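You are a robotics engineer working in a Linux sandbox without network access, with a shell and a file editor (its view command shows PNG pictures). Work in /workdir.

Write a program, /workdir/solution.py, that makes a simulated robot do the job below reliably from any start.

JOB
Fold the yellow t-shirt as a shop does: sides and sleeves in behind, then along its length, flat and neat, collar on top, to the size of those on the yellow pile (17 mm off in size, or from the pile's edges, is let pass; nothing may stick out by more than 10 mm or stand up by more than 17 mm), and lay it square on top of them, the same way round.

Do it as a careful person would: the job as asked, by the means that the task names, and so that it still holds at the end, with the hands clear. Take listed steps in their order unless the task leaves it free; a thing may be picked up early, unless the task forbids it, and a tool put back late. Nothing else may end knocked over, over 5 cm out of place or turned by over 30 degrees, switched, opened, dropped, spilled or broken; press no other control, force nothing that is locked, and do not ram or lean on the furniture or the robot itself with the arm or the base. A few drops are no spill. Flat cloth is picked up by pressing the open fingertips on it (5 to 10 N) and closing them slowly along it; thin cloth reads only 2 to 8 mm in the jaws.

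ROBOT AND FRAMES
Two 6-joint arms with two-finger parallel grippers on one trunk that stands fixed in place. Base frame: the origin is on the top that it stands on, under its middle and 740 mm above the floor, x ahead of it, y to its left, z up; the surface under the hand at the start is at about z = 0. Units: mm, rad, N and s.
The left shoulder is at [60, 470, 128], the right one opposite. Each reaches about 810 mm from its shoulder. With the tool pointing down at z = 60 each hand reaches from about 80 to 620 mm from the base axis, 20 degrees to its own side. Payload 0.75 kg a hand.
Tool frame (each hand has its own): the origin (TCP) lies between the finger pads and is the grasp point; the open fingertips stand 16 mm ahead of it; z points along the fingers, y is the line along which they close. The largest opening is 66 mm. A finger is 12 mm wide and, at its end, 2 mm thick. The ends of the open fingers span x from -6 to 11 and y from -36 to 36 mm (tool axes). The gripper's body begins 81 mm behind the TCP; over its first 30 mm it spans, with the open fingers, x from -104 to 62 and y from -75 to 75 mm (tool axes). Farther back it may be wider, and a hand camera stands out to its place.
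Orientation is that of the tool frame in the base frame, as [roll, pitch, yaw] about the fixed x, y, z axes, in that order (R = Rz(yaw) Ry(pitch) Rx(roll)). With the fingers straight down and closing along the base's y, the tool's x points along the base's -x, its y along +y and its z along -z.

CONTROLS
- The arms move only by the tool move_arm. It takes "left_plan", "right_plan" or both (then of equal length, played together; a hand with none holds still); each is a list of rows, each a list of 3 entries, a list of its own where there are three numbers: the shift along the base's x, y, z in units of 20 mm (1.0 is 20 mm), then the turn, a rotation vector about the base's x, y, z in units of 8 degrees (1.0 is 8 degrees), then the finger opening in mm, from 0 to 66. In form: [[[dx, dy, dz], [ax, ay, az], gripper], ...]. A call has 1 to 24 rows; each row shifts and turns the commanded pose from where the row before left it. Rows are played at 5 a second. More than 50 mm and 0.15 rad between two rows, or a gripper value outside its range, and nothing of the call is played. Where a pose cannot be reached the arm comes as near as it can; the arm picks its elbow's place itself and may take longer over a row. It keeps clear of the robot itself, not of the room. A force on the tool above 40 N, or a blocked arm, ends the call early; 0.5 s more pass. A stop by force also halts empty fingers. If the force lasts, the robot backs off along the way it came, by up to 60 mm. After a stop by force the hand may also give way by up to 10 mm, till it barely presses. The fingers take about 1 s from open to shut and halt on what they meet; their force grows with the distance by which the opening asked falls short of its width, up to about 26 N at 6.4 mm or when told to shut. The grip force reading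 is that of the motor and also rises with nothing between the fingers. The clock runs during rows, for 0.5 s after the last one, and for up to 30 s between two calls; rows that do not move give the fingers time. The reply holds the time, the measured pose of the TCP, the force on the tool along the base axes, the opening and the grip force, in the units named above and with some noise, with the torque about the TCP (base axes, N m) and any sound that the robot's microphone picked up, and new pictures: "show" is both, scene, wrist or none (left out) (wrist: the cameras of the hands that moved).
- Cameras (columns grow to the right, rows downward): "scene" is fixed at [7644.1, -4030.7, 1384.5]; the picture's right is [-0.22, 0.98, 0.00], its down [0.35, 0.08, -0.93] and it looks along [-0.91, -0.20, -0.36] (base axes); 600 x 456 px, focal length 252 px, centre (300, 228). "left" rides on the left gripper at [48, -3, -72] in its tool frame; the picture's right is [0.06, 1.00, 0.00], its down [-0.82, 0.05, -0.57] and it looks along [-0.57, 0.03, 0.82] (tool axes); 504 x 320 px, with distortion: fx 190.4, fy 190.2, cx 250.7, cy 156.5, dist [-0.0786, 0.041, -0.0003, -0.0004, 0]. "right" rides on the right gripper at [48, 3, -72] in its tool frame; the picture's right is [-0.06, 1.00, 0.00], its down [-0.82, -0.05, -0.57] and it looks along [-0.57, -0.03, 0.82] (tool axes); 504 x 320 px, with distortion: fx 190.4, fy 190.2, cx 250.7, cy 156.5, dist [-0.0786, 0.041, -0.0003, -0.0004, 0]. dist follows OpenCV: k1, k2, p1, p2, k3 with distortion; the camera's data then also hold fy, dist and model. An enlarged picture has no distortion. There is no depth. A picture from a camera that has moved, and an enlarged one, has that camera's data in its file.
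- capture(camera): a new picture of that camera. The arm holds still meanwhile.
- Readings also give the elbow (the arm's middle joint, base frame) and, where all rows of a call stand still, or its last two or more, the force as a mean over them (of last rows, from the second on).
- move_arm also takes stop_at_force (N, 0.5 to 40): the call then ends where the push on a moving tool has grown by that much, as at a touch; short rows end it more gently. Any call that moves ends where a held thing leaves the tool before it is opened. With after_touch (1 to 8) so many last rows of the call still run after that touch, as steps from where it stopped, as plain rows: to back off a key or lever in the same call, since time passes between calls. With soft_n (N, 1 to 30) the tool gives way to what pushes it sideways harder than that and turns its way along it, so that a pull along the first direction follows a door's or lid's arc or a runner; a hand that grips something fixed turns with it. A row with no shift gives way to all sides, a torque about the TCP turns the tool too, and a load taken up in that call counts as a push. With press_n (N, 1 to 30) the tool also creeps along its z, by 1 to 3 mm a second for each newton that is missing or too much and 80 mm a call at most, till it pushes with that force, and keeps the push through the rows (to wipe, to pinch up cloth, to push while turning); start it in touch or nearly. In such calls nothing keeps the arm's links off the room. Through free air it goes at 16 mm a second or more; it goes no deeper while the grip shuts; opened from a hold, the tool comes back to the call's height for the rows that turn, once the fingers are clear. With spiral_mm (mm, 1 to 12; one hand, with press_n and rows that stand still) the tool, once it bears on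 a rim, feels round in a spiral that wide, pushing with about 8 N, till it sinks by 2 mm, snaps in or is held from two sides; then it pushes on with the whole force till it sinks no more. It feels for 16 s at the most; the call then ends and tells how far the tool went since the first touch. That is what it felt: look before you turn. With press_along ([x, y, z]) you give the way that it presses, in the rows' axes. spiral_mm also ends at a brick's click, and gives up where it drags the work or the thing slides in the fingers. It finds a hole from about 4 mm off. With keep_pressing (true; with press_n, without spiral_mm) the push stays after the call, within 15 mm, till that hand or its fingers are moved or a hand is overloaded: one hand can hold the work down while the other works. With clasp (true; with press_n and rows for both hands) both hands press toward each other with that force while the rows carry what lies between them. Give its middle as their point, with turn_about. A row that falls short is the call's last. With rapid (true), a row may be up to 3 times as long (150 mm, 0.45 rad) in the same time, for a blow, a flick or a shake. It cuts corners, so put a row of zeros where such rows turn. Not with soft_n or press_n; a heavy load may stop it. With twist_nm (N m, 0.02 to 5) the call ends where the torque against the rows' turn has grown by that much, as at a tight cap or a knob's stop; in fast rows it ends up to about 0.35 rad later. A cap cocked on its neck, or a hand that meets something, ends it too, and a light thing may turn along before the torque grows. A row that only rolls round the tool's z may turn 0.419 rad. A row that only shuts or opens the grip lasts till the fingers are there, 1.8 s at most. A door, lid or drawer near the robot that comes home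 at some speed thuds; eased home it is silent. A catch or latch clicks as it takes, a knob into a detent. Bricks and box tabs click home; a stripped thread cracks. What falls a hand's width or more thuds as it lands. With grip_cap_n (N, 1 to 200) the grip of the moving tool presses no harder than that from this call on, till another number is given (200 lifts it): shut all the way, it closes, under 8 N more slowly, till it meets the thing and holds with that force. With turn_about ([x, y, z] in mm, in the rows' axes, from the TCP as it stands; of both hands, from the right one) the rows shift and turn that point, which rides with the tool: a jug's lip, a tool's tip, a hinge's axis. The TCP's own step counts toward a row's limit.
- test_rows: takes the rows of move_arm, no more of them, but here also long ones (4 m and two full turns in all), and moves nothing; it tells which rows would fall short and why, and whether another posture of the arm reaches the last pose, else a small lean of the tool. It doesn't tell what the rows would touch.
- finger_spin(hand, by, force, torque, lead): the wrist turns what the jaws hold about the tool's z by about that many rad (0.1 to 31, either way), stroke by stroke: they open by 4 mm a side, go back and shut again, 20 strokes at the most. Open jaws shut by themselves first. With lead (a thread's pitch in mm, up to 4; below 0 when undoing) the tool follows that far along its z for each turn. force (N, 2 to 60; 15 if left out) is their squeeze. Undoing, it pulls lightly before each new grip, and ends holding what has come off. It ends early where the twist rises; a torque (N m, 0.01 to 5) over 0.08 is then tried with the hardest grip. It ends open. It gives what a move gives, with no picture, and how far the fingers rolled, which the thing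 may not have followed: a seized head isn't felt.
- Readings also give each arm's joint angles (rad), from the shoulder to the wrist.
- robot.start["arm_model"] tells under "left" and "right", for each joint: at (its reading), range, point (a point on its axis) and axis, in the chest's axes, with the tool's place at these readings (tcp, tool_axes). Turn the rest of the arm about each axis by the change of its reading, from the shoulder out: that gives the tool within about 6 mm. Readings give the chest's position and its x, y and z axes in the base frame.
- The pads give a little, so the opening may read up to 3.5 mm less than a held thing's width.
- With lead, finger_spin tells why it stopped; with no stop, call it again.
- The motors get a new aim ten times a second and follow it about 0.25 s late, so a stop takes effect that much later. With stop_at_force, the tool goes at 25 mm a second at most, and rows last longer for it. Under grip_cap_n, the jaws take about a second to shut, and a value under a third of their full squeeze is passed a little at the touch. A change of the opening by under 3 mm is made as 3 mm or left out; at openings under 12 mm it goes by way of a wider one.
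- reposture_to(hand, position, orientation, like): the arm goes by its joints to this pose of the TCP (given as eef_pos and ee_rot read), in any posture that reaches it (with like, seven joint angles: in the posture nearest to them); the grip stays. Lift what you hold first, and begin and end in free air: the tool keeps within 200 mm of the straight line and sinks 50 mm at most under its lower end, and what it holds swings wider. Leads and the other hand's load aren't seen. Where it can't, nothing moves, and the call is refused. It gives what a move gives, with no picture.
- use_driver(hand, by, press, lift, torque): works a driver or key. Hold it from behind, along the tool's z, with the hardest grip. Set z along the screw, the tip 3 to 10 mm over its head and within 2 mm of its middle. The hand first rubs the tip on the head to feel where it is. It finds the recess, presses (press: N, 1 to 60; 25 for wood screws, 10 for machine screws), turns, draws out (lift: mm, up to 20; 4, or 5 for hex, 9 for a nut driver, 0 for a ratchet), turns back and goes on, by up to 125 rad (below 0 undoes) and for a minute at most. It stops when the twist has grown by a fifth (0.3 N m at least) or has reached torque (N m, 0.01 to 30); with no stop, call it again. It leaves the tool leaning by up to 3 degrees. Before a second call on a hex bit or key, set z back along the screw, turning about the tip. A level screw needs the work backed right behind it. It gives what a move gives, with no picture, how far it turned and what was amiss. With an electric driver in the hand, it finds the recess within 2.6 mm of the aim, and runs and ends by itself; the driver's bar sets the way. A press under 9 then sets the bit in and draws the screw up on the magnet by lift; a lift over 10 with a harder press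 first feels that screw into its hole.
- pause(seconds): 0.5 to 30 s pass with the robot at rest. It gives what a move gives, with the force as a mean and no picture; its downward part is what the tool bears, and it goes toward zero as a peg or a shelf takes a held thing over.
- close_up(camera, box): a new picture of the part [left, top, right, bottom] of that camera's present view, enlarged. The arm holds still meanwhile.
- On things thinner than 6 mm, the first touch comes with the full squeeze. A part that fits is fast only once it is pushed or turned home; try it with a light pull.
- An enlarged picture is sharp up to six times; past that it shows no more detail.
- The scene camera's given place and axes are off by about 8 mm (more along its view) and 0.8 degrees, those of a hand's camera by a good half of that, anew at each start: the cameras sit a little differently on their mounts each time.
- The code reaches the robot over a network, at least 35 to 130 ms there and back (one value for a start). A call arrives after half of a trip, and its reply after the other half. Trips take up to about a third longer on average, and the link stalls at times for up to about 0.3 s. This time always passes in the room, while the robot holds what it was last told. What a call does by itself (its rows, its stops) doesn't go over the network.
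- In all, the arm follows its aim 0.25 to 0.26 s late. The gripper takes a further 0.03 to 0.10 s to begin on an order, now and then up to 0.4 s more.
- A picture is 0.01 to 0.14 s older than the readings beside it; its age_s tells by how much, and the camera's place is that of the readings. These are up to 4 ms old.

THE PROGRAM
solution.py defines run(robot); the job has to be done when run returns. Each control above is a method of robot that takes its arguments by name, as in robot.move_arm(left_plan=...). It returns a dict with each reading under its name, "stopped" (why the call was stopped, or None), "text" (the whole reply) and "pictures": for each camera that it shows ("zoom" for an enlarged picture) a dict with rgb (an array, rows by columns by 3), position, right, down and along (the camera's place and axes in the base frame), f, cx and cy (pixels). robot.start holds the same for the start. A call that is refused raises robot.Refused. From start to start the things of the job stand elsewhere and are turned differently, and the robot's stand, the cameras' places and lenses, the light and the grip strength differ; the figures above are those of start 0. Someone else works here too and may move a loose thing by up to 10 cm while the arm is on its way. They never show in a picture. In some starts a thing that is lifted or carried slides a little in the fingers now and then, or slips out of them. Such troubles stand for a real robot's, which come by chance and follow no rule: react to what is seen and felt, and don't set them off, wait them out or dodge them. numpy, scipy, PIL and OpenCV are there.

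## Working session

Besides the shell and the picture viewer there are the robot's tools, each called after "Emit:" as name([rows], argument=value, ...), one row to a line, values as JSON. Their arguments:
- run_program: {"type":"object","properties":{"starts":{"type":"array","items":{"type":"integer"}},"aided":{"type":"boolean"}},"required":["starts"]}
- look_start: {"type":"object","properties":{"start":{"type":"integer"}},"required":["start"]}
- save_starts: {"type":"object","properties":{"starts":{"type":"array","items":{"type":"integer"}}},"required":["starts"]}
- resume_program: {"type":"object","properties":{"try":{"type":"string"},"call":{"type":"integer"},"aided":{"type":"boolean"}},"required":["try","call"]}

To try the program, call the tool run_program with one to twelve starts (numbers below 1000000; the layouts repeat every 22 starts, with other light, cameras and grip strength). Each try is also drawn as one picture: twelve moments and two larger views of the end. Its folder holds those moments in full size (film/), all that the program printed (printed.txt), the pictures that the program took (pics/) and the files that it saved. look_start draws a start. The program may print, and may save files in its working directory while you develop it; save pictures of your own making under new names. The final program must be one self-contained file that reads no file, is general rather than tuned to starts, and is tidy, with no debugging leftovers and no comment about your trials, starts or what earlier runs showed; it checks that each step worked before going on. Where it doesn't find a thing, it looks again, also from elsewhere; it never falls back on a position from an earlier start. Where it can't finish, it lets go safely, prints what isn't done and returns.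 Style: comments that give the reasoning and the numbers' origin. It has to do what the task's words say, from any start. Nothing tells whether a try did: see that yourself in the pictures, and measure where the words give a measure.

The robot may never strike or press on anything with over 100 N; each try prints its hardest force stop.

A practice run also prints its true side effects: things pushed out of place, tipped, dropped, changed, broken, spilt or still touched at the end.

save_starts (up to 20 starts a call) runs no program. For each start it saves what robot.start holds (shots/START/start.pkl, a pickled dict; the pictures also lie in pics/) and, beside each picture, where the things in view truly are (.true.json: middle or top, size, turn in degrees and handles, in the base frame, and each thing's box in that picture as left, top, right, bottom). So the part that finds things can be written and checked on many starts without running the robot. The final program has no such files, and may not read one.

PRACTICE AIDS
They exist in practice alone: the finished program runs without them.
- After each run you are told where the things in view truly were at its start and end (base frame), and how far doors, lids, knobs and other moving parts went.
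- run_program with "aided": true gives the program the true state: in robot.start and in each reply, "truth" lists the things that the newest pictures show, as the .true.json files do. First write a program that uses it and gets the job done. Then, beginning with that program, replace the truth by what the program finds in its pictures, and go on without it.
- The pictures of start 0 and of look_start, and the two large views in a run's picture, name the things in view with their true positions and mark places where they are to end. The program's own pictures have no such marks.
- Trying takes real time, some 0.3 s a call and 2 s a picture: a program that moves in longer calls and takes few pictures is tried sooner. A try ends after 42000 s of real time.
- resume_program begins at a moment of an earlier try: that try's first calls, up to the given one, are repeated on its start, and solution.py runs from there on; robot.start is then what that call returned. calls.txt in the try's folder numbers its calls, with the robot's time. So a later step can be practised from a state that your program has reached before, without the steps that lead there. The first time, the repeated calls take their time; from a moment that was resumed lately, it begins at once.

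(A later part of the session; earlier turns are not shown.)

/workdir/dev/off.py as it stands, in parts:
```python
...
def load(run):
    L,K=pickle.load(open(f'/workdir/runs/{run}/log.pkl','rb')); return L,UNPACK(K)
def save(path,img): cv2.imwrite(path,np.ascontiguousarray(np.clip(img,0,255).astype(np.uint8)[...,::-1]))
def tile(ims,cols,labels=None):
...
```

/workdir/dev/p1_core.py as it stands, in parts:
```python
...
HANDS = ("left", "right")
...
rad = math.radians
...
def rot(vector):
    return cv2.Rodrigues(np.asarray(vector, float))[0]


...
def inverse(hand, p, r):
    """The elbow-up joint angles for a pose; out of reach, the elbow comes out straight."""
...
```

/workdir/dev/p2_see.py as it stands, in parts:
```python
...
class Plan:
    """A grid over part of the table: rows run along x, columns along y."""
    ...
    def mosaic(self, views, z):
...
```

```bash
cd /workdir; cat dev/p2_see.py; cat dev/e4.py; cat dev/k13.py; cat dev/off.py; cat dev/fake.py; cat dev/t2.py; cat dev/keys.py
```

```text
# ---------------------------------------------------------------------------
# Seeing the table.  Hand pictures are laid onto a level plane, which gives a
# plan view in millimetres.
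# ---------------------------------------------------------------------------
class Plan:
    """A grid over part of the table: rows run along x, columns along y."""

    def __init__(self, centre, half, cell):
        self.cell = cell
        self.origin = np.asarray(centre[:2], float) - half
        self.shape = tuple((2 * np.broadcast_to(half, 2) / cell).astype(int) + 1)
        self.xy = self.origin + cell * np.stack(np.mgrid[:self.shape[0], :self.shape[1]], -1)

    def lay(self, view, z):
        """A view's colours on the plane at height z, and how well each cell is seen."""
        points = np.dstack([self.xy, np.broadcast_to(z, self.shape)])
        pixels = view.project(points)
        if not hasattr(view, "room"):
            free = cv2.copyMakeBorder(view.free().astype(np.uint8), 1, 1, 1, 1, cv2.BORDER_CONSTANT)
            view.room = np.minimum(cv2.distanceTransform(free, cv2.DIST_L2, 3)[1:-1, 1:-1] / 12, 1)
        colour = cv2.remap(view.rgb, pixels, None, cv2.INTER_CUBIC).astype(np.float32) * view.gain
        ray = view.camera()[0] - points
        far = np.linalg.norm(ray, axis=2)
        sharp = np.minimum(view.k[0, 0] / far * self.cell, 1)
        return colour, cv2.remap(view.room, pixels, None, cv2.INTER_LINEAR) * (ray[..., 2] / far) ** 2 * sharp

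    def mosaic(self, views, z):
        total, weight = np.zeros(self.shape + (3,)), np.zeros(self.shape)
        for view in views:
            colour, w = self.lay(view, z)
            w = w.astype(float) ** 8      # nearly a choice of the best view, but without seams
            total += colour * w[..., None]
            weight += w
        return (total / np.maximum(weight, 1e-30)[..., None]).astype(np.float32), weight > 1e-14


def balance(view):
    """The gains that make the grey table top read 200 in each colour."""
    spots = np.stack(np.mgrid[-300:501:12, -420:421:12, 0:1], -1).reshape(-1, 3)
    u, v = view.project(spots).round().astype(int).T
    inside = (u >= 0) & (u < view.rgb.shape[1]) & (v >= 0) & (v < view.rgb.shape[0])
    u, v = u[inside], v[inside]
    colours = view.rgb[v, u][view.free()[v, u]].astype(float)
    colours = colours[colours.min(1) > 0.68 * colours.max(1)]
    if len(colours) < 20:
        return np.full(3, 200 / np.percentile(view.rgb, 90), np.float32)
    bright = colours.sum(1)
    return (200 / np.median(colours[bright > 0.8 * np.percentile(bright, 85)], axis=0)).astype(np.float32)


def yellow(colour):
    """Shirt cloth: far less blue than the wooden table or the brown tape, and nearly as green as red."""
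    r, g, b = np.moveaxis(colour + 1e-3, -1, 0)
    return (b < 0.42 * r) & (g > 0.66 * r) & (g < 1.05 * r) & (r > 25)


class Lookouts:
    """Safe poses from which the hand cameras look down on the table."""

    def __init__(self, arms):
        self.arms, self.poses = arms, {}
        for hand, sign in zip(HANDS, (1, -1)):
            found = []
            for height, out, swing, yaw, lean in itertools.product(
                    (330, 410, 490), range(120, 500, 60), range(-170, 30, 16), (-70, -35, 0, 35, 70), (-12, 0, 12, 24)):
                eye = at(SHOULDER[hand][:2] + out * towards(sign * rad(swing)), height)
                r = tool(sign * rad(swing + yaw), rad(lean))
                p = eye - r @ [48, 0, -72]      # where the camera rides on the hand
                # Things as tall as 265 mm stand beyond 400 mm; the other hand keeps to its own side.
                if sign * p[1] > 60 and (abs(p[0]) < 380 or p[2] > 320) and reachable(hand, p, r):
                    q = inverse(hand, p, r)
                    if pole_gap(hand, q) > 40:
                        found.append((q, eye, r))
            self.poses[hand] = [np.array(x) for x in zip(*found)]

    def quality(self, hand, spots):
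        """How well each pose shows each spot: best from straight above and near."""
        _, eye, r = self.poses[hand]
        ray = spots[None] - eye[:, None]
        v = ray @ r
        # Clear of the fingers and inside the picture: from 3 degrees short of the fingers' direction
        # to 24 beyond it, and 42 degrees to each side.
        beyond = np.degrees(np.arctan2(-v[..., 0], v[..., 2]))
        aside = np.degrees(np.arctan2(np.abs(v[..., 1]), np.hypot(v[..., 0], v[..., 2])))
        far = np.linalg.norm(ray, axis=2)
        return (beyond > -3) * (beyond < 24) * (aside < 42) * (ray[..., 2] / far) ** 2 * np.minimum(450 / far, 1)

    def scan(self, spots, hands=HANDS, enough=0.6, rounds=4, zoom=2):
        """Pictures that together show all the spots, chosen one after another for what they add."""
        arms = self.arms
        spots = np.c_[np.asarray(spots)[:, :2], np.zeros(len(spots))]
        qualities = {h: np.minimum(self.quality(h, spots), enough) for h in hands}
        have, views = np.zeros(len(spots)), []
        for _ in range(rounds):
            goals = {}
            for hand in sorted(hands, key=lambda h: -np.maximum(qualities[h] - have, 0).mean(1).max()):
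                joints = self.poses[hand][0]
                gain = np.maximum(qualities[hand] - have, 0).mean(1)
                worth = gain / (1 + 0.12 * np.abs(joints - arms.aimed_joints(hand)).max(1))
                for k in np.argsort(-worth)[:60]:
                    if gain[k] > 0.012 and arms.clear({**goals, hand: joints[k]}):
                        goals[hand] = joints[k]
                        have = np.maximum(have, qualities[hand][k])
                        break
            if not goals:
                break
            arms.swing(goals, rest=1)
            for hand in goals:
                views += shoot(arms, hand, zoom)
        return views


def shoot(arms, hand, zoom=2):
    """A picture, and enlarged ones of those parts of its free half that show cloth."""
    view = arms.view(hand)
    view.gain = balance(view)
    views = [view]
    cloth = yellow(view.rgb * view.gain) & view.free()
    cloth[170:] = False
    cloth = cv2.morphologyEx(cloth.astype(np.uint8), cv2.MORPH_OPEN, np.ones((3, 3), np.uint8)) > 0
    height, width = np.array(cloth.shape) // max(zoom, 1)
    while zoom > 1 and cloth.sum() > 150 and len(views) < 7:
        rows, columns = np.nonzero(cloth)
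        left = int(np.clip(columns.min() - 12, 0, cloth.shape[1] - width))
        top = int(np.clip(rows[columns < left + width].min() - 12, 0, cloth.shape[0] - height))
        views.append(arms.view(hand, (left, top, left + width, top + height)))
        views[-1].gain = view.gain
        cloth[top:top + height - 12, left:left + width - (12 if left + width < cloth.shape[1] else 0)] = False
    return views
def reach_tool(h, p, yaw=None, lean0=0):
    yaw = bearing(h, p) if yaw is None else yaw
    for lean in range(lean0, 100, 3):
        r = tool(yaw, rad(lean))
        if reachable(h, p, r): return r
    NOTE("UNREACH", h, p); return r
def tips(p, r): return np.asarray(p, float) - TIP * r[:, 2]
def pinch(A, spots, opening, force, above, rows=6):
    """spots: hand -> (xy, yaw)"""
    R = {h: reach_tool(h, at(xy, 110), yaw) for h, (xy, yaw) in spots.items()}
    A.swing({h: inverse(h, tips(at(spots[h][0], 100), R[h]), R[h]) for h in spots}, grips={h: opening for h in spots})
    A.through({h: [(tips(at(spots[h][0], above), R[h]), R[h])] for h in spots}, step=30, show="none")
    KEEP("pre", [A.view(h) for h in spots])
    if force:
        A.fingers({h: opening for h in spots}, 3, press_n=force, press_along=[0, 0, -1])
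        A.fingers({h: 0 for h in spots}, rows, press_n=force, press_along=[0, 0, -1])
        for h in spots: A.aim[h] = A.read_pose(h)
    else:
        A.fingers({h: 0 for h in spots}, rows)
    KEEP("shut", [A.view(h) for h in spots])
def snap(A, name, hands=HANDS):
    KEEP(name, [A.view(h) for h in hands])
    r = A.call("capture", camera="scene")
    if "head pan, tilt" in A.robot.start: SHOW(name, r["pictures"]["scene"]["rgb"])
    NOTE(name, TRUTH(A))
def run(robot):
    A = Arms(robot); v = VARIANT(robot)
    try:
        NOTE(v, survey(A)); L = Lookouts(A)
        cuff = ((104, 112), rad(-70)); far = ((296, 52), rad(80))
        if v < 6:
            op, f, shake, way = [(35, 6, 0, 1), (35, 6, 1, 1), (50, 6, 1, 1), (24, 4, 1, 1), (35, 9, 0, -1), (35, 6, 1, -1)][v]
            pinch(A, {"left": cuff, "right": far}, op, f, 24)
            def two(x, z, w, yc=100, lean=0):
                P = {"left": np.array([x, yc + w / 2, z]), "right": np.array([x, yc - w / 2, z])}
                return {h: (P[h], reach_tool(h, P[h], rad(-90 if h == "left" else 90), lean)) for h in HANDS}
            def go(*ws, **k): return A.through({h: [w[h] for w in ws] for h in HANDS}, **k)
            up = {h: (A.aimed(h)[0] + [0, 0, 60], A.aimed(h)[1]) for h in HANDS}
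            go(up, two(280, 300, 260), two(300, 490, 300, lean=45), step=45)
            for w in (330, 360, 390):
                go(two(300, 490, w, lean=45), step=15)
            snap(A, "hang")
            if shake:
                go(*[two(x, 490, 380, lean=45) for x in (380, 220, 380, 220, 300)], step=140, turn=.4, rest=3)
                snap(A, "shaken")
            if way > 0: go(two(190, 450, 380, 140, 25), two(220, 320, 380, 160), two(380, 120, 380, 160), two(530, 40, 380, 160), step=45)
            else: go(two(480, 450, 380, 160, 45), two(450, 320, 380, 160), two(290, 120, 380, 160), two(170, 40, 380, 160), step=45)
            held = HANDS
        else:
            spot, f, above = [(cuff, 6, 24), (((296, 52), rad(-60)), 6, 24), (((235, 105), rad(-70)), 0, 48), (((222, -2), rad(-70)), 6, 30),
                              (((112, 38), rad(-55)), 6, 24), (((200, 175), rad(-60)), 0, 35)][v - 6]
            A.swing({"right": inverse("right", [250, -330, 380], tool(rad(80), rad(70)))})
            pinch(A, {"left": spot}, 35, f, above)
            def one(*ps, **k): return A.through({"left": [(np.array(p[:3], float), reach_tool("left", p[:3], None, p[3])) for p in ps]}, **k)
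            p = A.aimed("left")[0]
            one((p[0], p[1], 100, 0), (280, 120, 350, 20), (330, 80, 610, 80), step=45, rest=3)
            snap(A, "hang", ["right"])
            one((350, 0, 480, 60), (370, 130, 250, 20), (380, 330, 90, 0), (380, 450, 35, 0), step=45)
            held = ["left"]
        A.fingers({h: 40 for h in held}, 3)
        A.through({h: [(A.aimed(h)[0] + [0, 0, 110], reach_tool(h, A.aimed(h)[0] + [0, 0, 110], heading(-A.aimed(h)[1][:2, 0])))] for h in held}, grips={h: 66 for h in held})
        snap(A, "laid", [])
        KEEP("scan", L.scan(np.mgrid[100:581:40, -100:481:40].reshape(2, -1).T, rounds=3, enough=.6))
        A.call("pause", seconds=3); A.call("pause", seconds=3); snap(A, "end", [])
    finally:
        DUMP()
KEYS = {(264.3, 371.8): 0, (253.1, 334.1): 1, (324.2, 442.1): 2, (232.7, 348.5): 3, (352.9, 394.4): 4, (319.8, 481.3): 5, (279.4, 312.2): 6, (341.6, 355.7): 7, (260.4, 384.7): 8, (351.8, 447.1): 9, (386.1, 458.5): 10, (330.9, 454.5): 11}
def VARIANT(robot):
    p = robot.start["left_eef_pos"]
    return KEYS[min(KEYS, key=lambda k: abs(k[0] - p[0]) + abs(k[1] - p[1]))]
# offline helpers
import sys, os, glob, json
for f in ['p0_dev.py']+sorted(glob.glob('/workdir/dev/p[1-8]_*.py')):
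    exec(compile(open(os.path.join('/workdir/dev',f)).read(),f,'exec'))
np.set_printoptions(suppress=True,linewidth=200,precision=2)
class FakeRobot:
    def __init__(s,start): s.start=start
def UNPACK(x):
    if isinstance(x,list): return [UNPACK(y) for y in x]
    if isinstance(x,dict):
        if '__view__' in x:
            v=View.__new__(View); v.__dict__.update(x['__view__']); return v
        return {k:UNPACK(v) for k,v in x.items()}
    return x
def load(run):
    L,K=pickle.load(open(f'/workdir/runs/{run}/log.pkl','rb')); return L,UNPACK(K)
def save(path,img): cv2.imwrite(path,np.ascontiguousarray(np.clip(img,0,255).astype(np.uint8)[...,::-1]))
def tile(ims,cols,labels=None):
    ims=[np.clip(i if i.ndim==3 else np.dstack([i]*3),0,255).astype(np.uint8) for i in ims]
    h=max(i.shape[0] for i in ims);w=max(i.shape[1] for i in ims)
    W=np.zeros((h*((len(ims)+cols-1)//cols),w*cols,3),np.uint8)
    for k,i in enumerate(ims):
        y,x=(k//cols)*h,(k%cols)*w; W[y:y+i.shape[0],x:x+i.shape[1]]=i
        if labels: cv2.putText(W,str(labels[k]),(x+3,y+14),0,.5,(255,0,255),1,cv2.LINE_AA)
    return W
# kinematic stand-in for dry runs: no physics, pictures of a plain table with an optional plan-view texture
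from off import *
import off
class Fake:
    class Refused(Exception): pass
    def __init__(s,start=13):
        s.start=pickle.load(open(f'/workdir/shots/{start}/start.pkl','rb')); s.t=0; s.rows=0
        s.start['truth']=json.load(open(f'/workdir/shots/{start}/pics/000_scene.true.json'))['things']
        s.P={h:(np.array(s.start[h+'_eef_pos']),Rotation.from_euler('xyz',s.start[h+'_ee_rot']).as_matrix()) for h in HANDS}
        s.g={h:66. for h in HANDS}; s.seat={}; s.tex=None
        for h in HANDS:
            p=s.start['pictures'][h]; P,R=s.P[h]
            s.seat[h]=(R.T@(p['position']-P),R.T@np.array([p['right'],p['down'],p['along']]).T)
    def rep(s,**k):
        r=dict(stopped=None,text='',time_s=round(s.t,1),pictures={},truth=s.start['truth'])
        for h in HANDS:
            r[h+'_eef_pos']=s.P[h][0].tolist();r[h+'_ee_rot']=Rotation.from_matrix(s.P[h][1]).as_euler('xyz').tolist()
            r[h+'_width']=max(s.g[h],4);r[h+'_wrist_force']=[0,0,0];r[h+'_grasp_force']=0
            r[h+'_joint angles']=np.insert(inverse(h,*s.P[h])*([-1,1,1,-1,1,-1] if h=='left' else 1),2,0)
        r.update(k);return r
    def move_arm(s,left_plan=None,right_plan=None,rapid=False,press_n=None,stop_at_force=None,**k):
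        pl={h:p for h,p in zip(HANDS,(left_plan,right_plan)) if p}
        n={len(p) for p in pl.values()};assert len(n)==1;n=n.pop();assert 1<=n<=24
        assert not(rapid and press_n)
        for i in range(n):
            for h,p in pl.items():
                d,a,g=p[i];m=3 if rapid else 1
                assert np.linalg.norm(d)*20<=50*m and np.linalg.norm(a)*rad(8)<=.15*m and 0<=g<=66,p[i]
                s.P[h]=(s.P[h][0]+np.array(d)*20,rot(np.array(a)*rad(8))@s.P[h][1]);s.g[h]=g
                q=inverse(h,*s.P[h])
                if not(np.all(q>Q_MIN-[.07,.06,.2,.1,.2,.1]) and np.all(q<Q_MAX+.07)): print('FAKE unreachable',h,q,s.P[h][0],'call',len(off._LOG)+1)
                if pole_gap(h,q)<0: print('FAKE pole',h,s.P[h][0],'call',len(off._LOG)+1)
            if arm_gap({h:inverse(h,*s.P[h]) for h in HANDS})<0: print('FAKE arms',[s.P[h][0] for h in HANDS],'call',len(off._LOG)+1)
        if press_n:
            for h in pl: p,r=s.P[h]; s.P[h]=(at(p,16*-r[2,2]+2),r)
        s.t+=n*.2+.6;return s.rep()
    def pause(s,seconds): s.t+=seconds;return s.rep()
    def pic(s,h,box=None):
        if h=='scene': return s.start['pictures'][h]
        p=dict(s.start['pictures'][h]);P,R=s.P[h];p['position']=P+R@s.seat[h][0];M=R@s.seat[h][1];p['right'],p['down'],p['along']=M.T
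        p['dist']=np.zeros(5);p['fy']=p['f']
        if box: z=504/(box[2]-box[0]);p['f']=p['fy']=p['f']*z;p['cx']=(p['cx']-box[0])*z;p['cy']=(p['cy']-box[1])*z
        p['rgb']=np.full((320,504,3),170,np.uint8)
        if s.tex is not None:
            v,u=np.mgrid[:320,:504];d=np.dstack([(u+.5-p['cx'])/p['f'],(v+.5-p['cy'])/p['f'],np.ones(u.shape)])@M.T
            xy=p['position'][:2]+d[...,:2]*(p['position'][2]/np.maximum(-d[...,2:],1e-3))
            pl,img=s.tex;ij=((xy-pl.origin)/pl.cell).astype(np.float32)
            p['rgb']=cv2.remap(np.clip(img*.85,0,255).astype(np.uint8),ij[...,1],ij[...,0],cv2.INTER_LINEAR,borderValue=(170,170,170))
        return p
    def capture(s,camera): return s.rep(pictures={camera:s.pic(camera)})
    def close_up(s,camera,box): return s.rep(pictures={'zoom':s.pic(camera,box)})
def dry(exp,start=13,tex=None):
    os.makedirs('/tmp/dry',exist_ok=True);os.chdir('/tmp/dry')
    exec(compile(open('/workdir/dev/'+exp).read(),exp,'exec'),off.__dict__)
    F=Fake(start);F.tex=tex;off.run(F);print('sim time',F.t)
if __name__=='__main__': dry(sys.argv[1],int(sys.argv[2]) if len(sys.argv)>2 else 13)
from off import *
R=sys.argv[1]
ims=[];hp=[]
for s in (13,57,79,17,0,16):
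    L,K=load(f'{R}_start{s}')
    T=[x for c,a,r in L for x in r.get('truth',[])]
    P=Plan((200,0),np.array([400,500]),1.6)
    m,ok=P.mosaic(K['scan'],62 if s in(57,79,17) else 0); m=np.ascontiguousarray(m.clip(0,255).astype(np.uint8))
    pile=max([x for x in T if 'folded' in x['name']],key=lambda x:x['centre'][2])
    a=rad(pile['yaw']);c=np.array(pile['centre'][:2])
    pts=np.array([c+i*94.5*towards(a)+j*114.5*towards(a+math.pi/2) for i,j in((1,1),(1,-1),(-1,-1),(-1,1))])
    cv2.polylines(m,[(((pts-P.origin)/P.cell)[:,::-1]*16).astype(np.int32)],True,(255,0,0),1,cv2.LINE_AA,4)
    ims.append(m[::-1,::-1])
save('/tmp/a.png',tile(ims,3))
L,K=load(f'{R}_start13')
save('/tmp/b.png',tile([v.rgb[::-1,::-1] for w in K['heap'] for v in w[:3]],3))
import pickle,sys
print("KEYS =",{tuple(pickle.load(open(f'/workdir/shots/{s}/start.pkl','rb'))['left_eef_pos'][:2]):i for i,s in enumerate(map(int,sys.argv[1:]))})
print('''def VARIANT(robot):
    p = robot.start["left_eef_pos"]
    return KEYS[min(KEYS, key=lambda k: abs(k[0] - p[0]) + abs(k[1] - p[1]))]''')
```

```bash
cd /workdir/dev; cat > t4.py <<'EOF'
from off import *
ims=[];hang=[]
for s in (167,189,233,255):
    L,K=load(f'010_start{s}')
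    P=Plan((340,190),np.array([260,310]),1.2)
    m,ok=P.mosaic(K['scan'],3)
    ims.append(m[::-1,::-1]); hang.append(K['hang'][0].rgb[::-1,::-1])
save('/tmp/a.png',tile(ims,2,[167,189,233,255])); save('/tmp/b.png',tile(hang,2))
EOF
python3 t4.py
```

```text
(no output)
```

View /tmp/a.png

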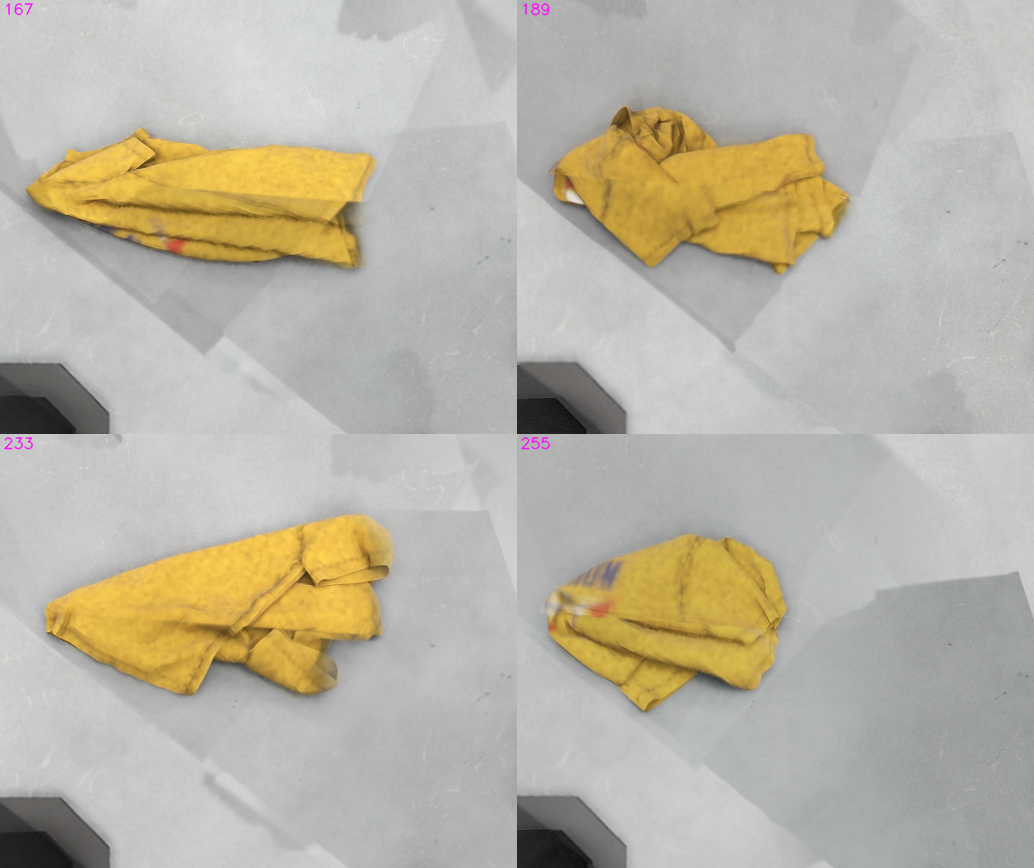

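View /tmp/b.png

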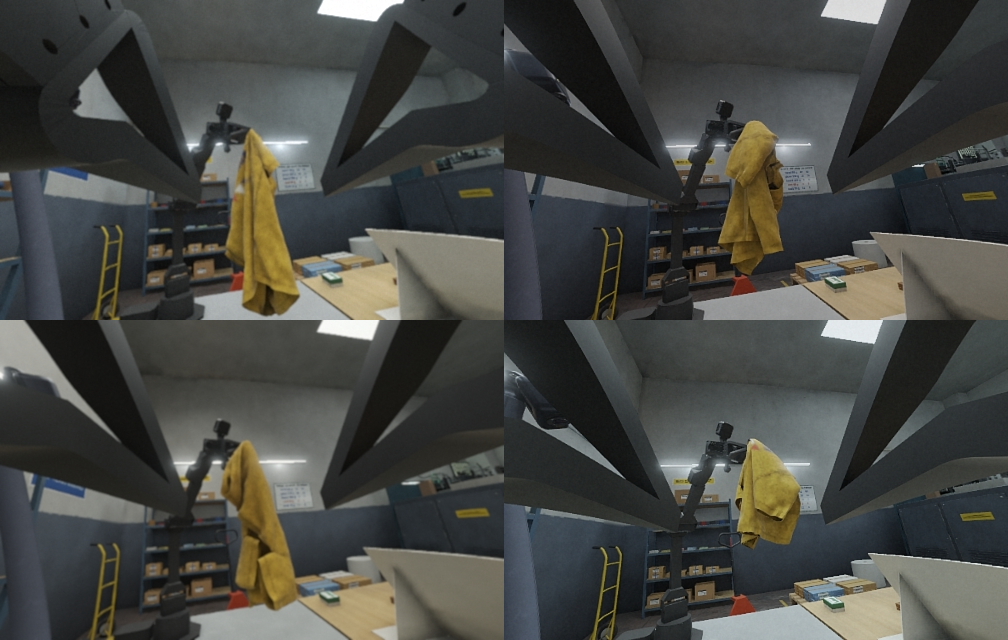

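```bash
cd /workdir/runs; grep -v "^#.* |l.*|r.* n=[0-9]* \[.*xx" 010_start167/log.txt | sed -n 13,40p | cut -c1-330; python3 - <<'EOF'
import pickle
L,K=pickle.load(open('/workdir/runs/010_start167/log.pkl','rb'))
for c,a,r in L:
    if a.get('press_n'): print(r['text'][:1500]); print(r.keys())
EOF
ls 010_start167; cat 010_start167/printed.txt | tail -20
```

```text
cal [[-0.22  0.21  0.03 -0.19 -1.22  2.07 -0.08  0.08  0.05]
 [-1.43 -0.25  0.25  3.28  0.73  0.67 -0.17  0.43  0.01]] [[ 2.3  0.7  0.9]
 [ 1.2  1.2 -4.3]] sd [[0.04 0.05 0.05 0.01 0.02 0.24]
 [0.04 0.07 0.07 0.02 0.03 0.24]] n 1576 0.2520921155672965
7 {'left': 803, 'right': 442}
#37 t=37.5 wall=130 rapid |r n=9 [ 253.3 -331.4  375.9] w=65.9 F=[3.5, 2.6, -6.1]
#38 t=38.8 wall=133 rapid |l n=4 [299.8  58.4 117.1] w=35.1 F=[-7.1, 14.2, -4.3]
#39 t=39.9 wall=146 show |l n=3 [297.   56.   43.5] w=35.1 F=[3.1, -2.3, 5.7]
#41 t=41.1 wall=182 press_n,press_along |l n=3 [296.9  55.7  34.6] w=35.1 F=[1.2, -0.9, 4.4]
#42 t=43.7 wall=294 press_n,press_along |l n=6 [296.5  54.1  19.6] w=1.9 F=[-3.7, 4.8, 9.7]
#44 t=48.3 wall=446  |l n=20 [331.3  74.5 600. ] w=1.9 F=[-6.9, 9.4, -16.2]
hang {'name': 'yellow t-shirt', 'centre': [330.0, 68.0, 362.0], 'corners': [[253.0, 125.0, 265.0], [273.0, 6.0, 191.0], [383.0, -14.0, 195.0], [406.0, 126.0, 427.0]], 'top_z': 594.0, 'own_corners': [[327.0, 49.0, 140.0], [308.0, 32.0, 234.0], [374.0, 63.0, 481.0], [306.0, 140.0, 238.0]], 'lies_open': 0.13, 'neck': [393.0, 109.0,
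#47 t=52.7 wall=576  |l n=19 [378.9 446.1  36.8] w=1.9 F=[1.7, -0.1, 5.7]
#48 t=55.3 wall=652  |l n=3 [378.5 447.4  36.5] w=40.0 F=[4.6, -1.6, 0.5]
#49 t=56.5 wall=683  |l n=3 [377.8 448.8 132.9] w=65.9 F=[0.9, -1.1, -7.0]
laid {'name': 'yellow t-shirt', 'centre': [356.0, 246.0, 17.0], 'corners': [[359.0, 463.0, 22.0], [278.0, 67.0, 17.0], [406.0, 52.0, 9.0], [417.0, 418.0, 10.0]], 'top_z': 51.0, 'own_corners': [[346.0, 101.0, 2.0], [330.0, 97.0, 32.0], [397.0, 346.0, 16.0], [298.0, 190.0, 1.0]], 'lies_open': 0.33, 'neck': [426.0, 364.0, 2.0]}
#51 t=58.9 wall=687 rapid |l n=8 [242.9 303.1 420.9] w=65.9 F=[2.7, 1.2, -7.6] |r n=8 [ 201.1 -135.   446.2] w=65.9 F=[-1.2, -8.1, -9.8]
#57 t=60.9 wall=692 rapid |l n=6 [219.6 327.  324.9] w=65.9 F=[6.8, -7.2, 6.2] |r n=6 [ 350.4 -128.8  351. ] w=65.9 F=[-12.9, -14.0, -13.4]
#62 t=62.6 wall=697 rapid |l n=4 [387.1 222.3 342.9] w=65.9 F=[-10.6, 8.1, -9.6]
#65 t=66.2 wall=703 seconds
#66 t=69.8 wall=708 seconds
end {'name': 'yellow t-shirt', 'centre': [356.0, 246.0, 17.0], 'corners': [[359.0, 463.0, 22.0], [278.0, 67.0, 17.0], [406.0, 52.0, 9.0], [417.0, 418.0, 10.0]], 'top_z': 51.0, 'own_corners': [[346.0, 101.0, 2.0], [330.0, 97.0, 32.0], [397.0, 346.0, 16.0], [298.0, 190.0, 1.0]], 'lies_open': 0.33, 'neck': [426.0, 364.0, 2.0]}
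time_s: 41.1
left_eef_pos: [297.1, 60.2, 36.5]
left_ee_rot: [-3.14, -0.01, 2.135]
left_wrist_force: [1.2, -0.9, 4.4]
left_mean force: [1.46, -1.77, 5.3]
left_wrist_torque: [0.39, 0.17, -0.03]
left_width: 35.1
left_grasp_force: 0.1
left_joint angles: [1.045, 0.524, 0.0, 1.468, 0.002, 1.162, 0.037]
left_elbow: [161.0, 296.0, 358.0]
right_eef_pos: [253.5, -331.6, 368.2]
right_ee_rot: [3.075, 1.178, -1.798]
right_wrist_force: [3.3, 2.1, -6.1]
right_mean force: [3.47, 2.53, -6.46]
right_wrist_torque: [-0.15, -0.07, -0.33]
right_width: 65.9
right_grasp_force: 0.1
right_joint angles: [-0.26, -0.623, 0.0, 2.066, 1.19, 1.716, -1.466]
right_elbow: [-62.0, -437.1, 406.0]
left joints allow a turn about the tool's z of: [2.967, -2.967]
chest position: [-0.1, -0.0, 127.9]
chest axes: [[1.0, 0.0, 0.0], [0.0, 1.0, 0.0], [0.0, 0.0, 1.0]]
dict_keys(['stopped', 'text', 'time_s', 'left_eef_pos', 'left_ee_rot', 'left_wrist_force', 'left_mean force', 'left_wrist_torque', 'left_width', 'left_grasp_force', 'left_joint angles', 'left_elbow', 'right_eef_pos', 'right_ee_rot', 'right_wrist_force', 'right_mean force', 'right_wrist_torque', 'right_width', 'right_grasp_force', 'right_joint angles', 'right_elbow', "left joints allow a turn about the tool's z of", 'chest position', 'chest axes', 'truth'])
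time_s: 43.7
left_eef_pos: [296.7, 58.5, 21.4]
left_ee_rot: [-3.138, -0.004, 2.136]
left_wrist_force: [-3.7, 4.8, 9.7]
left_mean force: [0.09, 0.41, 8.82]
left_wrist_torque: [-0.32, -0.15, 0.0]
left_width: 1.9
left_grasp_force: 31.9
left_joint angles: [1.047, 0.545, 0.0, 1.485, 0.003, 1.115, 0.04]
left_elbow: [162.9, 291.0, 354.0]
right_eef_pos: [253.5, -331.6, 368.2]
right_ee_rot: [3.075, 1.178, -1.798]
right_wrist_force: [3.0, 2.8, -5.7]
right_mean force: [3.71, 2.42, -6.37]
right_wrist_torque: [-0.15, -0.07, -0.33]
right_width: 65.9
right_grasp_force: 0.0
right_joint angles: [-0.26, -0.623, 0.0, 2.066, 1.19, 1.716, -1.466]
right_elbow: [-62.0, -437.1, 406.0]
left joints allow a turn about the tool's z of: [2.967, -2.967]
chest position: [-0.1, -0.0, 127.9]
chest axes: [[1.0, 0.0, 0.0001], [0.0, 1.0, 0.0], [-0.0001, 0.0, 1.0]]
dict_keys(['stopped', 'text', 'time_s', 'left_eef_pos', 'left_ee_rot', 'left_wrist_force', 'left_mean force', 'left_wrist_torque', 'left_width', 'left_grasp_force', 'left_joint angles', 'left_elbow', 'right_eef_pos', 'right_ee_rot', 'right_wrist_force', 'right_mean force', 'right_wrist_torque', 'right_width', 'right_grasp_force', 'right_joint angles', 'right_elbow', "left joints allow a turn about the tool's z of", 'chest position', 'chest axes', 'truth'])
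calls.txt
film
film.png
log.pkl
log.txt
pics
printed.txt
solution.py
```

```bash
cd /workdir/dev; cat >> off.py <<'EOF'
def grid(img,P,step=50):
    """plan image turned so that x is up and y is left, with a labelled grid"""
    im=np.ascontiguousarray(np.clip(img,0,255).astype(np.uint8)[::-1,::-1]); H,W=im.shape[:2]
    x0,y0=P.origin; x1,y1=P.xy[-1,-1]
    for x in range(int(np.ceil(x0/step))*step,int(x1)+1,step):
        r=int(round((x1-x)/P.cell)); cv2.putText(im,str(x),(1,r-2),0,.35,(200,0,0),1,cv2.LINE_AA)
        for y in range(int(np.ceil(y0/step))*step,int(y1)+1,step):
            c=int(round((y1-y)/P.cell)); cv2.drawMarker(im,(c,r),(255,0,0),cv2.MARKER_CROSS,5)
    for y in range(int(np.ceil(y0/step))*step,int(y1)+1,step):
        cv2.putText(im,str(y),(int((y1-y)/P.cell)+2,H-3),0,.35,(200,0,0),1,cv2.LINE_AA)
    return im
def px(P,xy):
    x1,y1=P.xy[-1,-1]; return (int(round((y1-xy[1])/P.cell)),int(round((x1-xy[0])/P.cell)))
def marks(im,P,T):
    if not T: return im
    for k,c in enumerate(T['own_corners']+[T['neck']]):
        cv2.circle(im,px(P,c),3,(0,0,255),-1); cv2.putText(im,['h0','h1','s2','s3','n'][k],tuple(np.add(px(P,c),(4,-3)).tolist()),0,.4,(0,0,255),1,cv2.LINE_AA)
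    return im
EOF
cat > t4.py <<'EOF'
from off import *
L,K=load('009_start13')
print({k:len(v) for k,v in K.items()})
T=[x for c,a,r in L for x in r.get('truth',[]) if x['name']=='yellow t-shirt'][0]
P=Plan((200,85),np.array([150,150]),.55)
ims=[]
for z in (8,35):
    m,ok=P.mosaic([v for w in K['heap'] for v in w]+K['scan'],z)
    ims.append(marks(grid(m,P),P,T))
save('/tmp/a.png',tile(ims,2))
save('/tmp/b.png',tile([w[1].rgb[::-1,::-1] for w in K['heap']],2))
EOF
python3 t4.py
```

```text
{'survey': 24, 'scan': 12, 'heap': 4}
```

View /tmp/a.png

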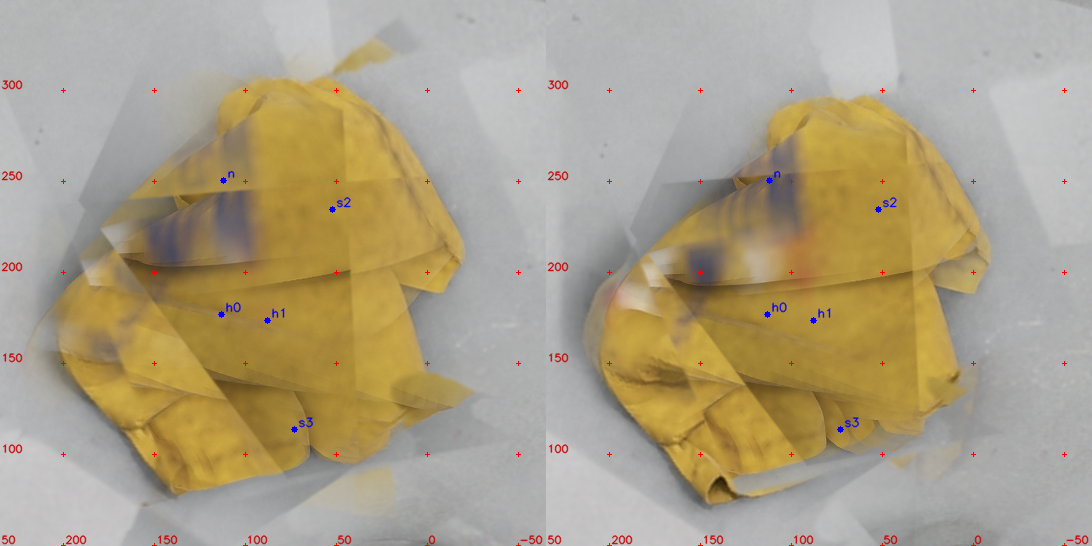

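View /tmp/b.png

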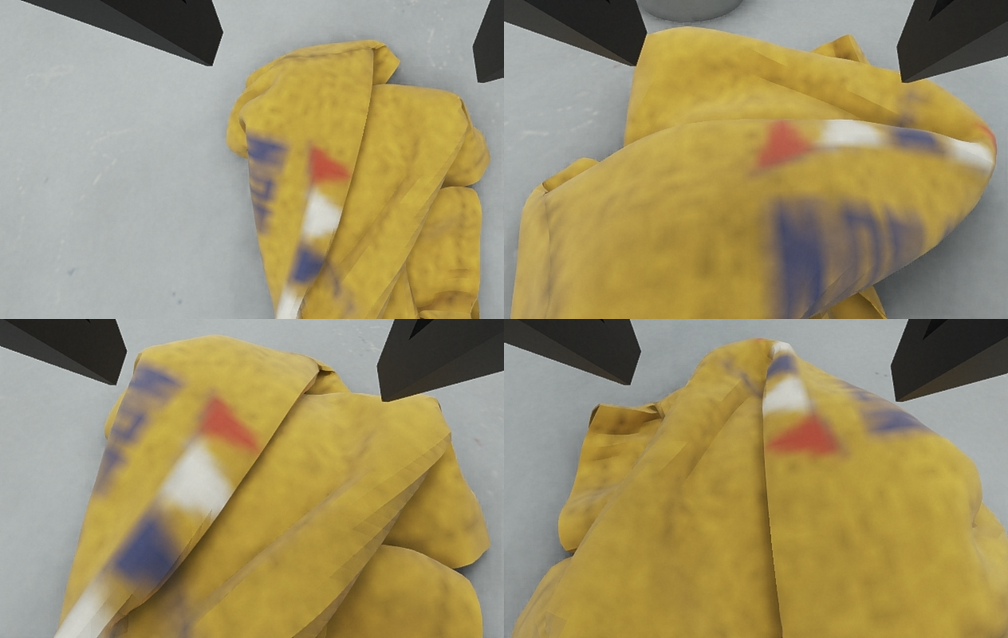

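```bash
cd /workdir/dev; cat > t5.py <<'EOF'
from off import *
def series(run,start):
    L,K=load(run); S=pickle.load(open(f'/workdir/shots/{start}/start.pkl','rb'))
    rd=lambda r,h:(np.array(r[h+'_eef_pos']),Rotation.from_euler('xyz',r[h+'_ee_rot']).as_matrix())
    out={h:[] for h in HANDS}
    for h in HANDS:
        p,R=rd(S,h); q=inverse(h,p,R); last=np.zeros(6)
        for c,a,r in L:
            if a.get('press_n') and h+'_plan' in a: break
            if h+'_plan' in a:
                q0=q
                for d,w,g in a[h+'_plan']:
                    p=p+20*np.array(d);R=rot(np.array(w)*rad(8))@R
                    qn=inverse(h,p,R)
                    if np.abs(qn-q).max()>1e-6: last=qn-q
                    q=qn
                out[h].append((q,q-q0,last,inverse(h,*rd(r,h))-q))
    return out
for run,s in (('010_start167',167),('010_start35',35),('009_start0',0),('009_start17',17),('009_start16',16)):
    try: o=series(run,s)
    except Exception as e: print(e); continue
    for h in HANDS:
        q,dq,last,e=map(np.array,zip(*o[h]))
        res=[]
        for j in range(6):
            ok=np.abs(dq[:,j])>.05
            A=np.c_[np.sign(last[ok,j]),np.ones(ok.sum())]
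            c=np.linalg.lstsq(A,e[ok,j],rcond=None)[0]
            res.append((*np.degrees(c).round(2),np.degrees(np.std(e[ok,j]-A@c)).round(2)))
        print(run,h,len(q),' '.join('(%.2f %.2f sd%.2f)'%x for x in res))
o=series('010_start167',167)
for x in o['left']: print(np.degrees(x[0]).round(0),np.degrees(x[1]).round(0),np.degrees(x[3]).round(2))
EOF
python3 t5.py
```

```text
010_start167 left 14 (-0.25 0.07 sd0.37) (-0.83 0.47 sd0.79) (-0.34 0.28 sd0.60) (-0.03 0.05 sd0.53) (-0.26 -0.12 sd0.47) (-0.09 0.15 sd0.32)
010_start167 right 15 (-0.18 -0.20 sd0.83) (-0.54 0.99 sd1.10) (0.19 -0.73 sd1.42) (0.15 -0.27 sd1.07) (0.22 0.59 sd0.67) (0.06 -0.07 sd1.12)
010_start35 left 14 (-0.12 0.06 sd0.64) (-0.76 0.30 sd0.43) (-0.25 0.58 sd0.34) (-0.12 -0.17 sd0.58) (-0.22 -0.07 sd0.40) (-0.02 0.34 sd0.37)
010_start35 right 14 (-0.19 0.04 sd0.61) (-0.87 0.60 sd0.81) (-0.16 0.29 sd1.12) (-0.00 -0.41 sd1.06) (-0.05 -0.09 sd0.72) (0.39 0.06 sd0.98)
009_start0 left 19 (-0.09 -0.10 sd0.44) (-0.50 0.84 sd0.72) (-0.09 -0.53 sd1.00) (-0.12 0.09 sd0.73) (0.15 0.58 sd0.47) (-0.17 0.16 sd0.62)
009_start0 right 16 (-0.30 0.07 sd0.47) (-0.71 0.72 sd0.81) (-0.24 -0.26 sd1.11) (-0.23 -0.38 sd0.66) (-0.13 0.08 sd0.61) (0.14 -0.18 sd0.66)
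009_start17 left 16 (-0.26 -0.01 sd0.76) (-0.64 0.68 sd0.80) (-0.10 -0.41 sd0.85) (-0.12 0.39 sd0.75) (0.15 0.67 sd0.52) (-0.11 0.12 sd0.61)
009_start17 right 18 (-0.07 -0.07 sd0.40) (-0.46 0.65 sd0.86) (0.19 -0.27 sd1.12) (-0.05 -0.29 sd0.56) (0.06 0.25 sd0.36) (-0.12 -0.05 sd0.61)
009_start16 left 19 (-0.10 0.01 sd0.65) (-0.70 0.50 sd0.65) (-0.32 0.05 sd0.41) (-0.08 0.16 sd0.60) (-0.06 0.36 sd0.45) (0.02 0.04 sd0.51)
009_start16 right 16 (-0.13 0.12 sd0.58) (-0.46 0.74 sd0.91) (0.04 -0.41 sd1.66) (-0.04 -0.53 sd0.74) (-0.07 0.21 sd0.58) (0.14 -0.01 sd0.85)
[-27. -40. 125.  12.  34. -43.] [ -5. -30.  28.  12. -60. -21.] [ 0.47  0.59 -0.57 -0.21  0.57  0.34]
[  7. -34.  98. -36.  88.  49.] [ 34.   6. -27. -48.  54.  92.] [ 0.01  0.46 -0.36 -0.46 -0.04 -0.21]
[ -0. -47. 134. -46.  78.  39.] [ -7. -13.  36.  -9. -10. -10.] [ 0.95 -0.39 -0.03 -0.18  0.87  0.28]
[-35. -39. 127.  -5.  68.  56.] [-35.   9.  -7.  41. -10.  18.] [ 0.72 -0.11  0.26 -1.36  0.63  0.63]
[-43. -32. 130.  35.  49. -53.] [  -8.    7.    4.   39.  -19. -109.] [-0.51 -0.91  0.15  0.47  0.46 -0.32]
[-51. -17. 106.  19.  50. -53.] [ -9.  15. -25. -15.   1.  -0.] [ 0.44 -0.62  1.23  0.28 -0.54 -0.1 ]
[-74.  14.  65.  48.  85. -72.] [-23.  31. -40.  28.  34. -19.] [ 0.07 -0.33  0.98  0.46 -0.54  0.09]
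[-67.  19.  56.  23.  78. -21.] [  7.   5.  -9. -25.  -7.  50.] [-0.05 -0.01  0.51 -0.06 -0.55  0.07]
[-68.  38.  32.  37. 107. -96.] [ -1.  19. -24.  14.  30. -74.] [-0.    0.41  0.16  0.66  0.01  0.66]
[-63.  21.  57.  13.  94. -61.] [  5. -17.  25. -23. -13.  35.] [-0.44  2.13 -0.38  0.72  0.14 -0.3 ]
[-70.  16.  69.  67.  73. -78.] [ -7.  -6.  12.  54. -21. -16.] [ 0.12  2.59 -0.77  0.08  0.04  0.4 ]
[-58. -14. 100.  45.  60. -25.] [ 11. -30.  31. -22. -13.  53.] [-0.22  1.57  0.03 -0.05 -0.45 -0.15]
[-60.  26.  75.   0.  81.  -3.] [ -2.  40. -25. -45.  21.  22.] [ 0.66 -1.11  1.58  0.29 -0.92  0.36]
[-60.  30.  82.   0.  68.  -3.] [  0.   4.   8.  -0. -12.   0.] [ 0.46 -1.07  1.13 -0.32 -0.47  0.46]
```

```bash
cd /workdir/runs; for s in 189 233 255; do grep -E "^(hang|laid)|press" 010_start$s/log.txt | cut -c1-400; done
```

```text
hang {'name': 'yellow t-shirt', 'centre': [333.0, 62.0, 433.0], 'corners': [[343.0, 154.0, 329.0], [238.0, 92.0, 302.0], [348.0, -10.0, 505.0], [403.0, 46.0, 439.0]], 'top_z': 615.0, 'own_corners': [[302.0, 92.0, 242.0], [345.0, 15.0, 293.0], [295.0, 12.0, 444.0], [359.0, 139.0, 324.0]], 'lies_open': 0.13, 'neck': [389.0, 25.0, 483.0]}
laid {'name': 'yellow t-shirt', 'centre': [369.0, 294.0, 20.0], 'corners': [[360.0, 451.0, 20.0], [275.0, 172.0, 13.0], [437.0, 151.0, 4.0], [403.0, 440.0, 18.0]], 'top_z': 67.0, 'own_corners': [[336.0, 121.0, 2.0], [406.0, 150.0, 13.0], [319.0, 287.0, 38.0], [349.0, 264.0, 1.0]], 'lies_open': 0.31, 'neck': [432.0, 327.0, 59.0]}
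#41 t=41.1 wall=182 press_n,press_along |l n=3 [111.   42.2  35.4] w=35.0 F=[0.5, -1.8, 5.0]
#42 t=43.9 wall=298 press_n,press_along |l n=6 [111.5  41.4  20.8] w=1.4 F=[-1.0, -0.5, 10.4]
hang {'name': 'yellow t-shirt', 'centre': [337.0, 55.0, 372.0], 'corners': [[335.0, 136.0, 238.0], [252.0, 11.0, 446.0], [342.0, -26.0, 229.0], [402.0, 40.0, 277.0]], 'top_z': 609.0, 'own_corners': [[287.0, 89.0, 508.0], [268.0, 5.0, 446.0], [340.0, -17.0, 210.0], [308.0, 25.0, 240.0]], 'lies_open': 0.11, 'neck': [320.0, 86.0, 200.0]}
laid {'name': 'yellow t-shirt', 'centre': [388.0, 216.0, 16.0], 'corners': [[387.0, 440.0, 16.0], [360.0, 445.0, 2.0], [360.0, 46.0, 13.0], [492.0, 66.0, 20.0]], 'top_z': 53.0, 'own_corners': [[320.0, 358.0, 2.0], [286.0, 280.0, 6.0], [440.0, 49.0, 42.0], [293.0, 108.0, 29.0]], 'lies_open': 0.38, 'neck': [364.0, 65.0, 2.0]}
hang {'name': 'yellow t-shirt', 'centre': [357.0, 45.0, 489.0], 'corners': [[308.0, 89.0, 422.0], [286.0, 5.0, 376.0], [437.0, -2.0, 465.0], [432.0, 93.0, 515.0]], 'top_z': 625.0, 'own_corners': [[328.0, 69.0, 333.0], [417.0, 57.0, 342.0], [387.0, -15.0, 401.0], [347.0, 94.0, 404.0]], 'lies_open': 0.12, 'neck': [374.0, 54.0, 496.0]}
laid {'name': 'yellow t-shirt', 'centre': [375.0, 323.0, 17.0], 'corners': [[395.0, 446.0, 24.0], [264.0, 348.0, 12.0], [296.0, 214.0, 14.0], [460.0, 223.0, 11.0]], 'top_z': 49.0, 'own_corners': [[326.0, 241.0, 1.0], [406.0, 203.0, 1.0], [384.0, 198.0, 26.0], [329.0, 282.0, 1.0]], 'lies_open': 0.28, 'neck': [412.0, 337.0, 11.0]}
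```

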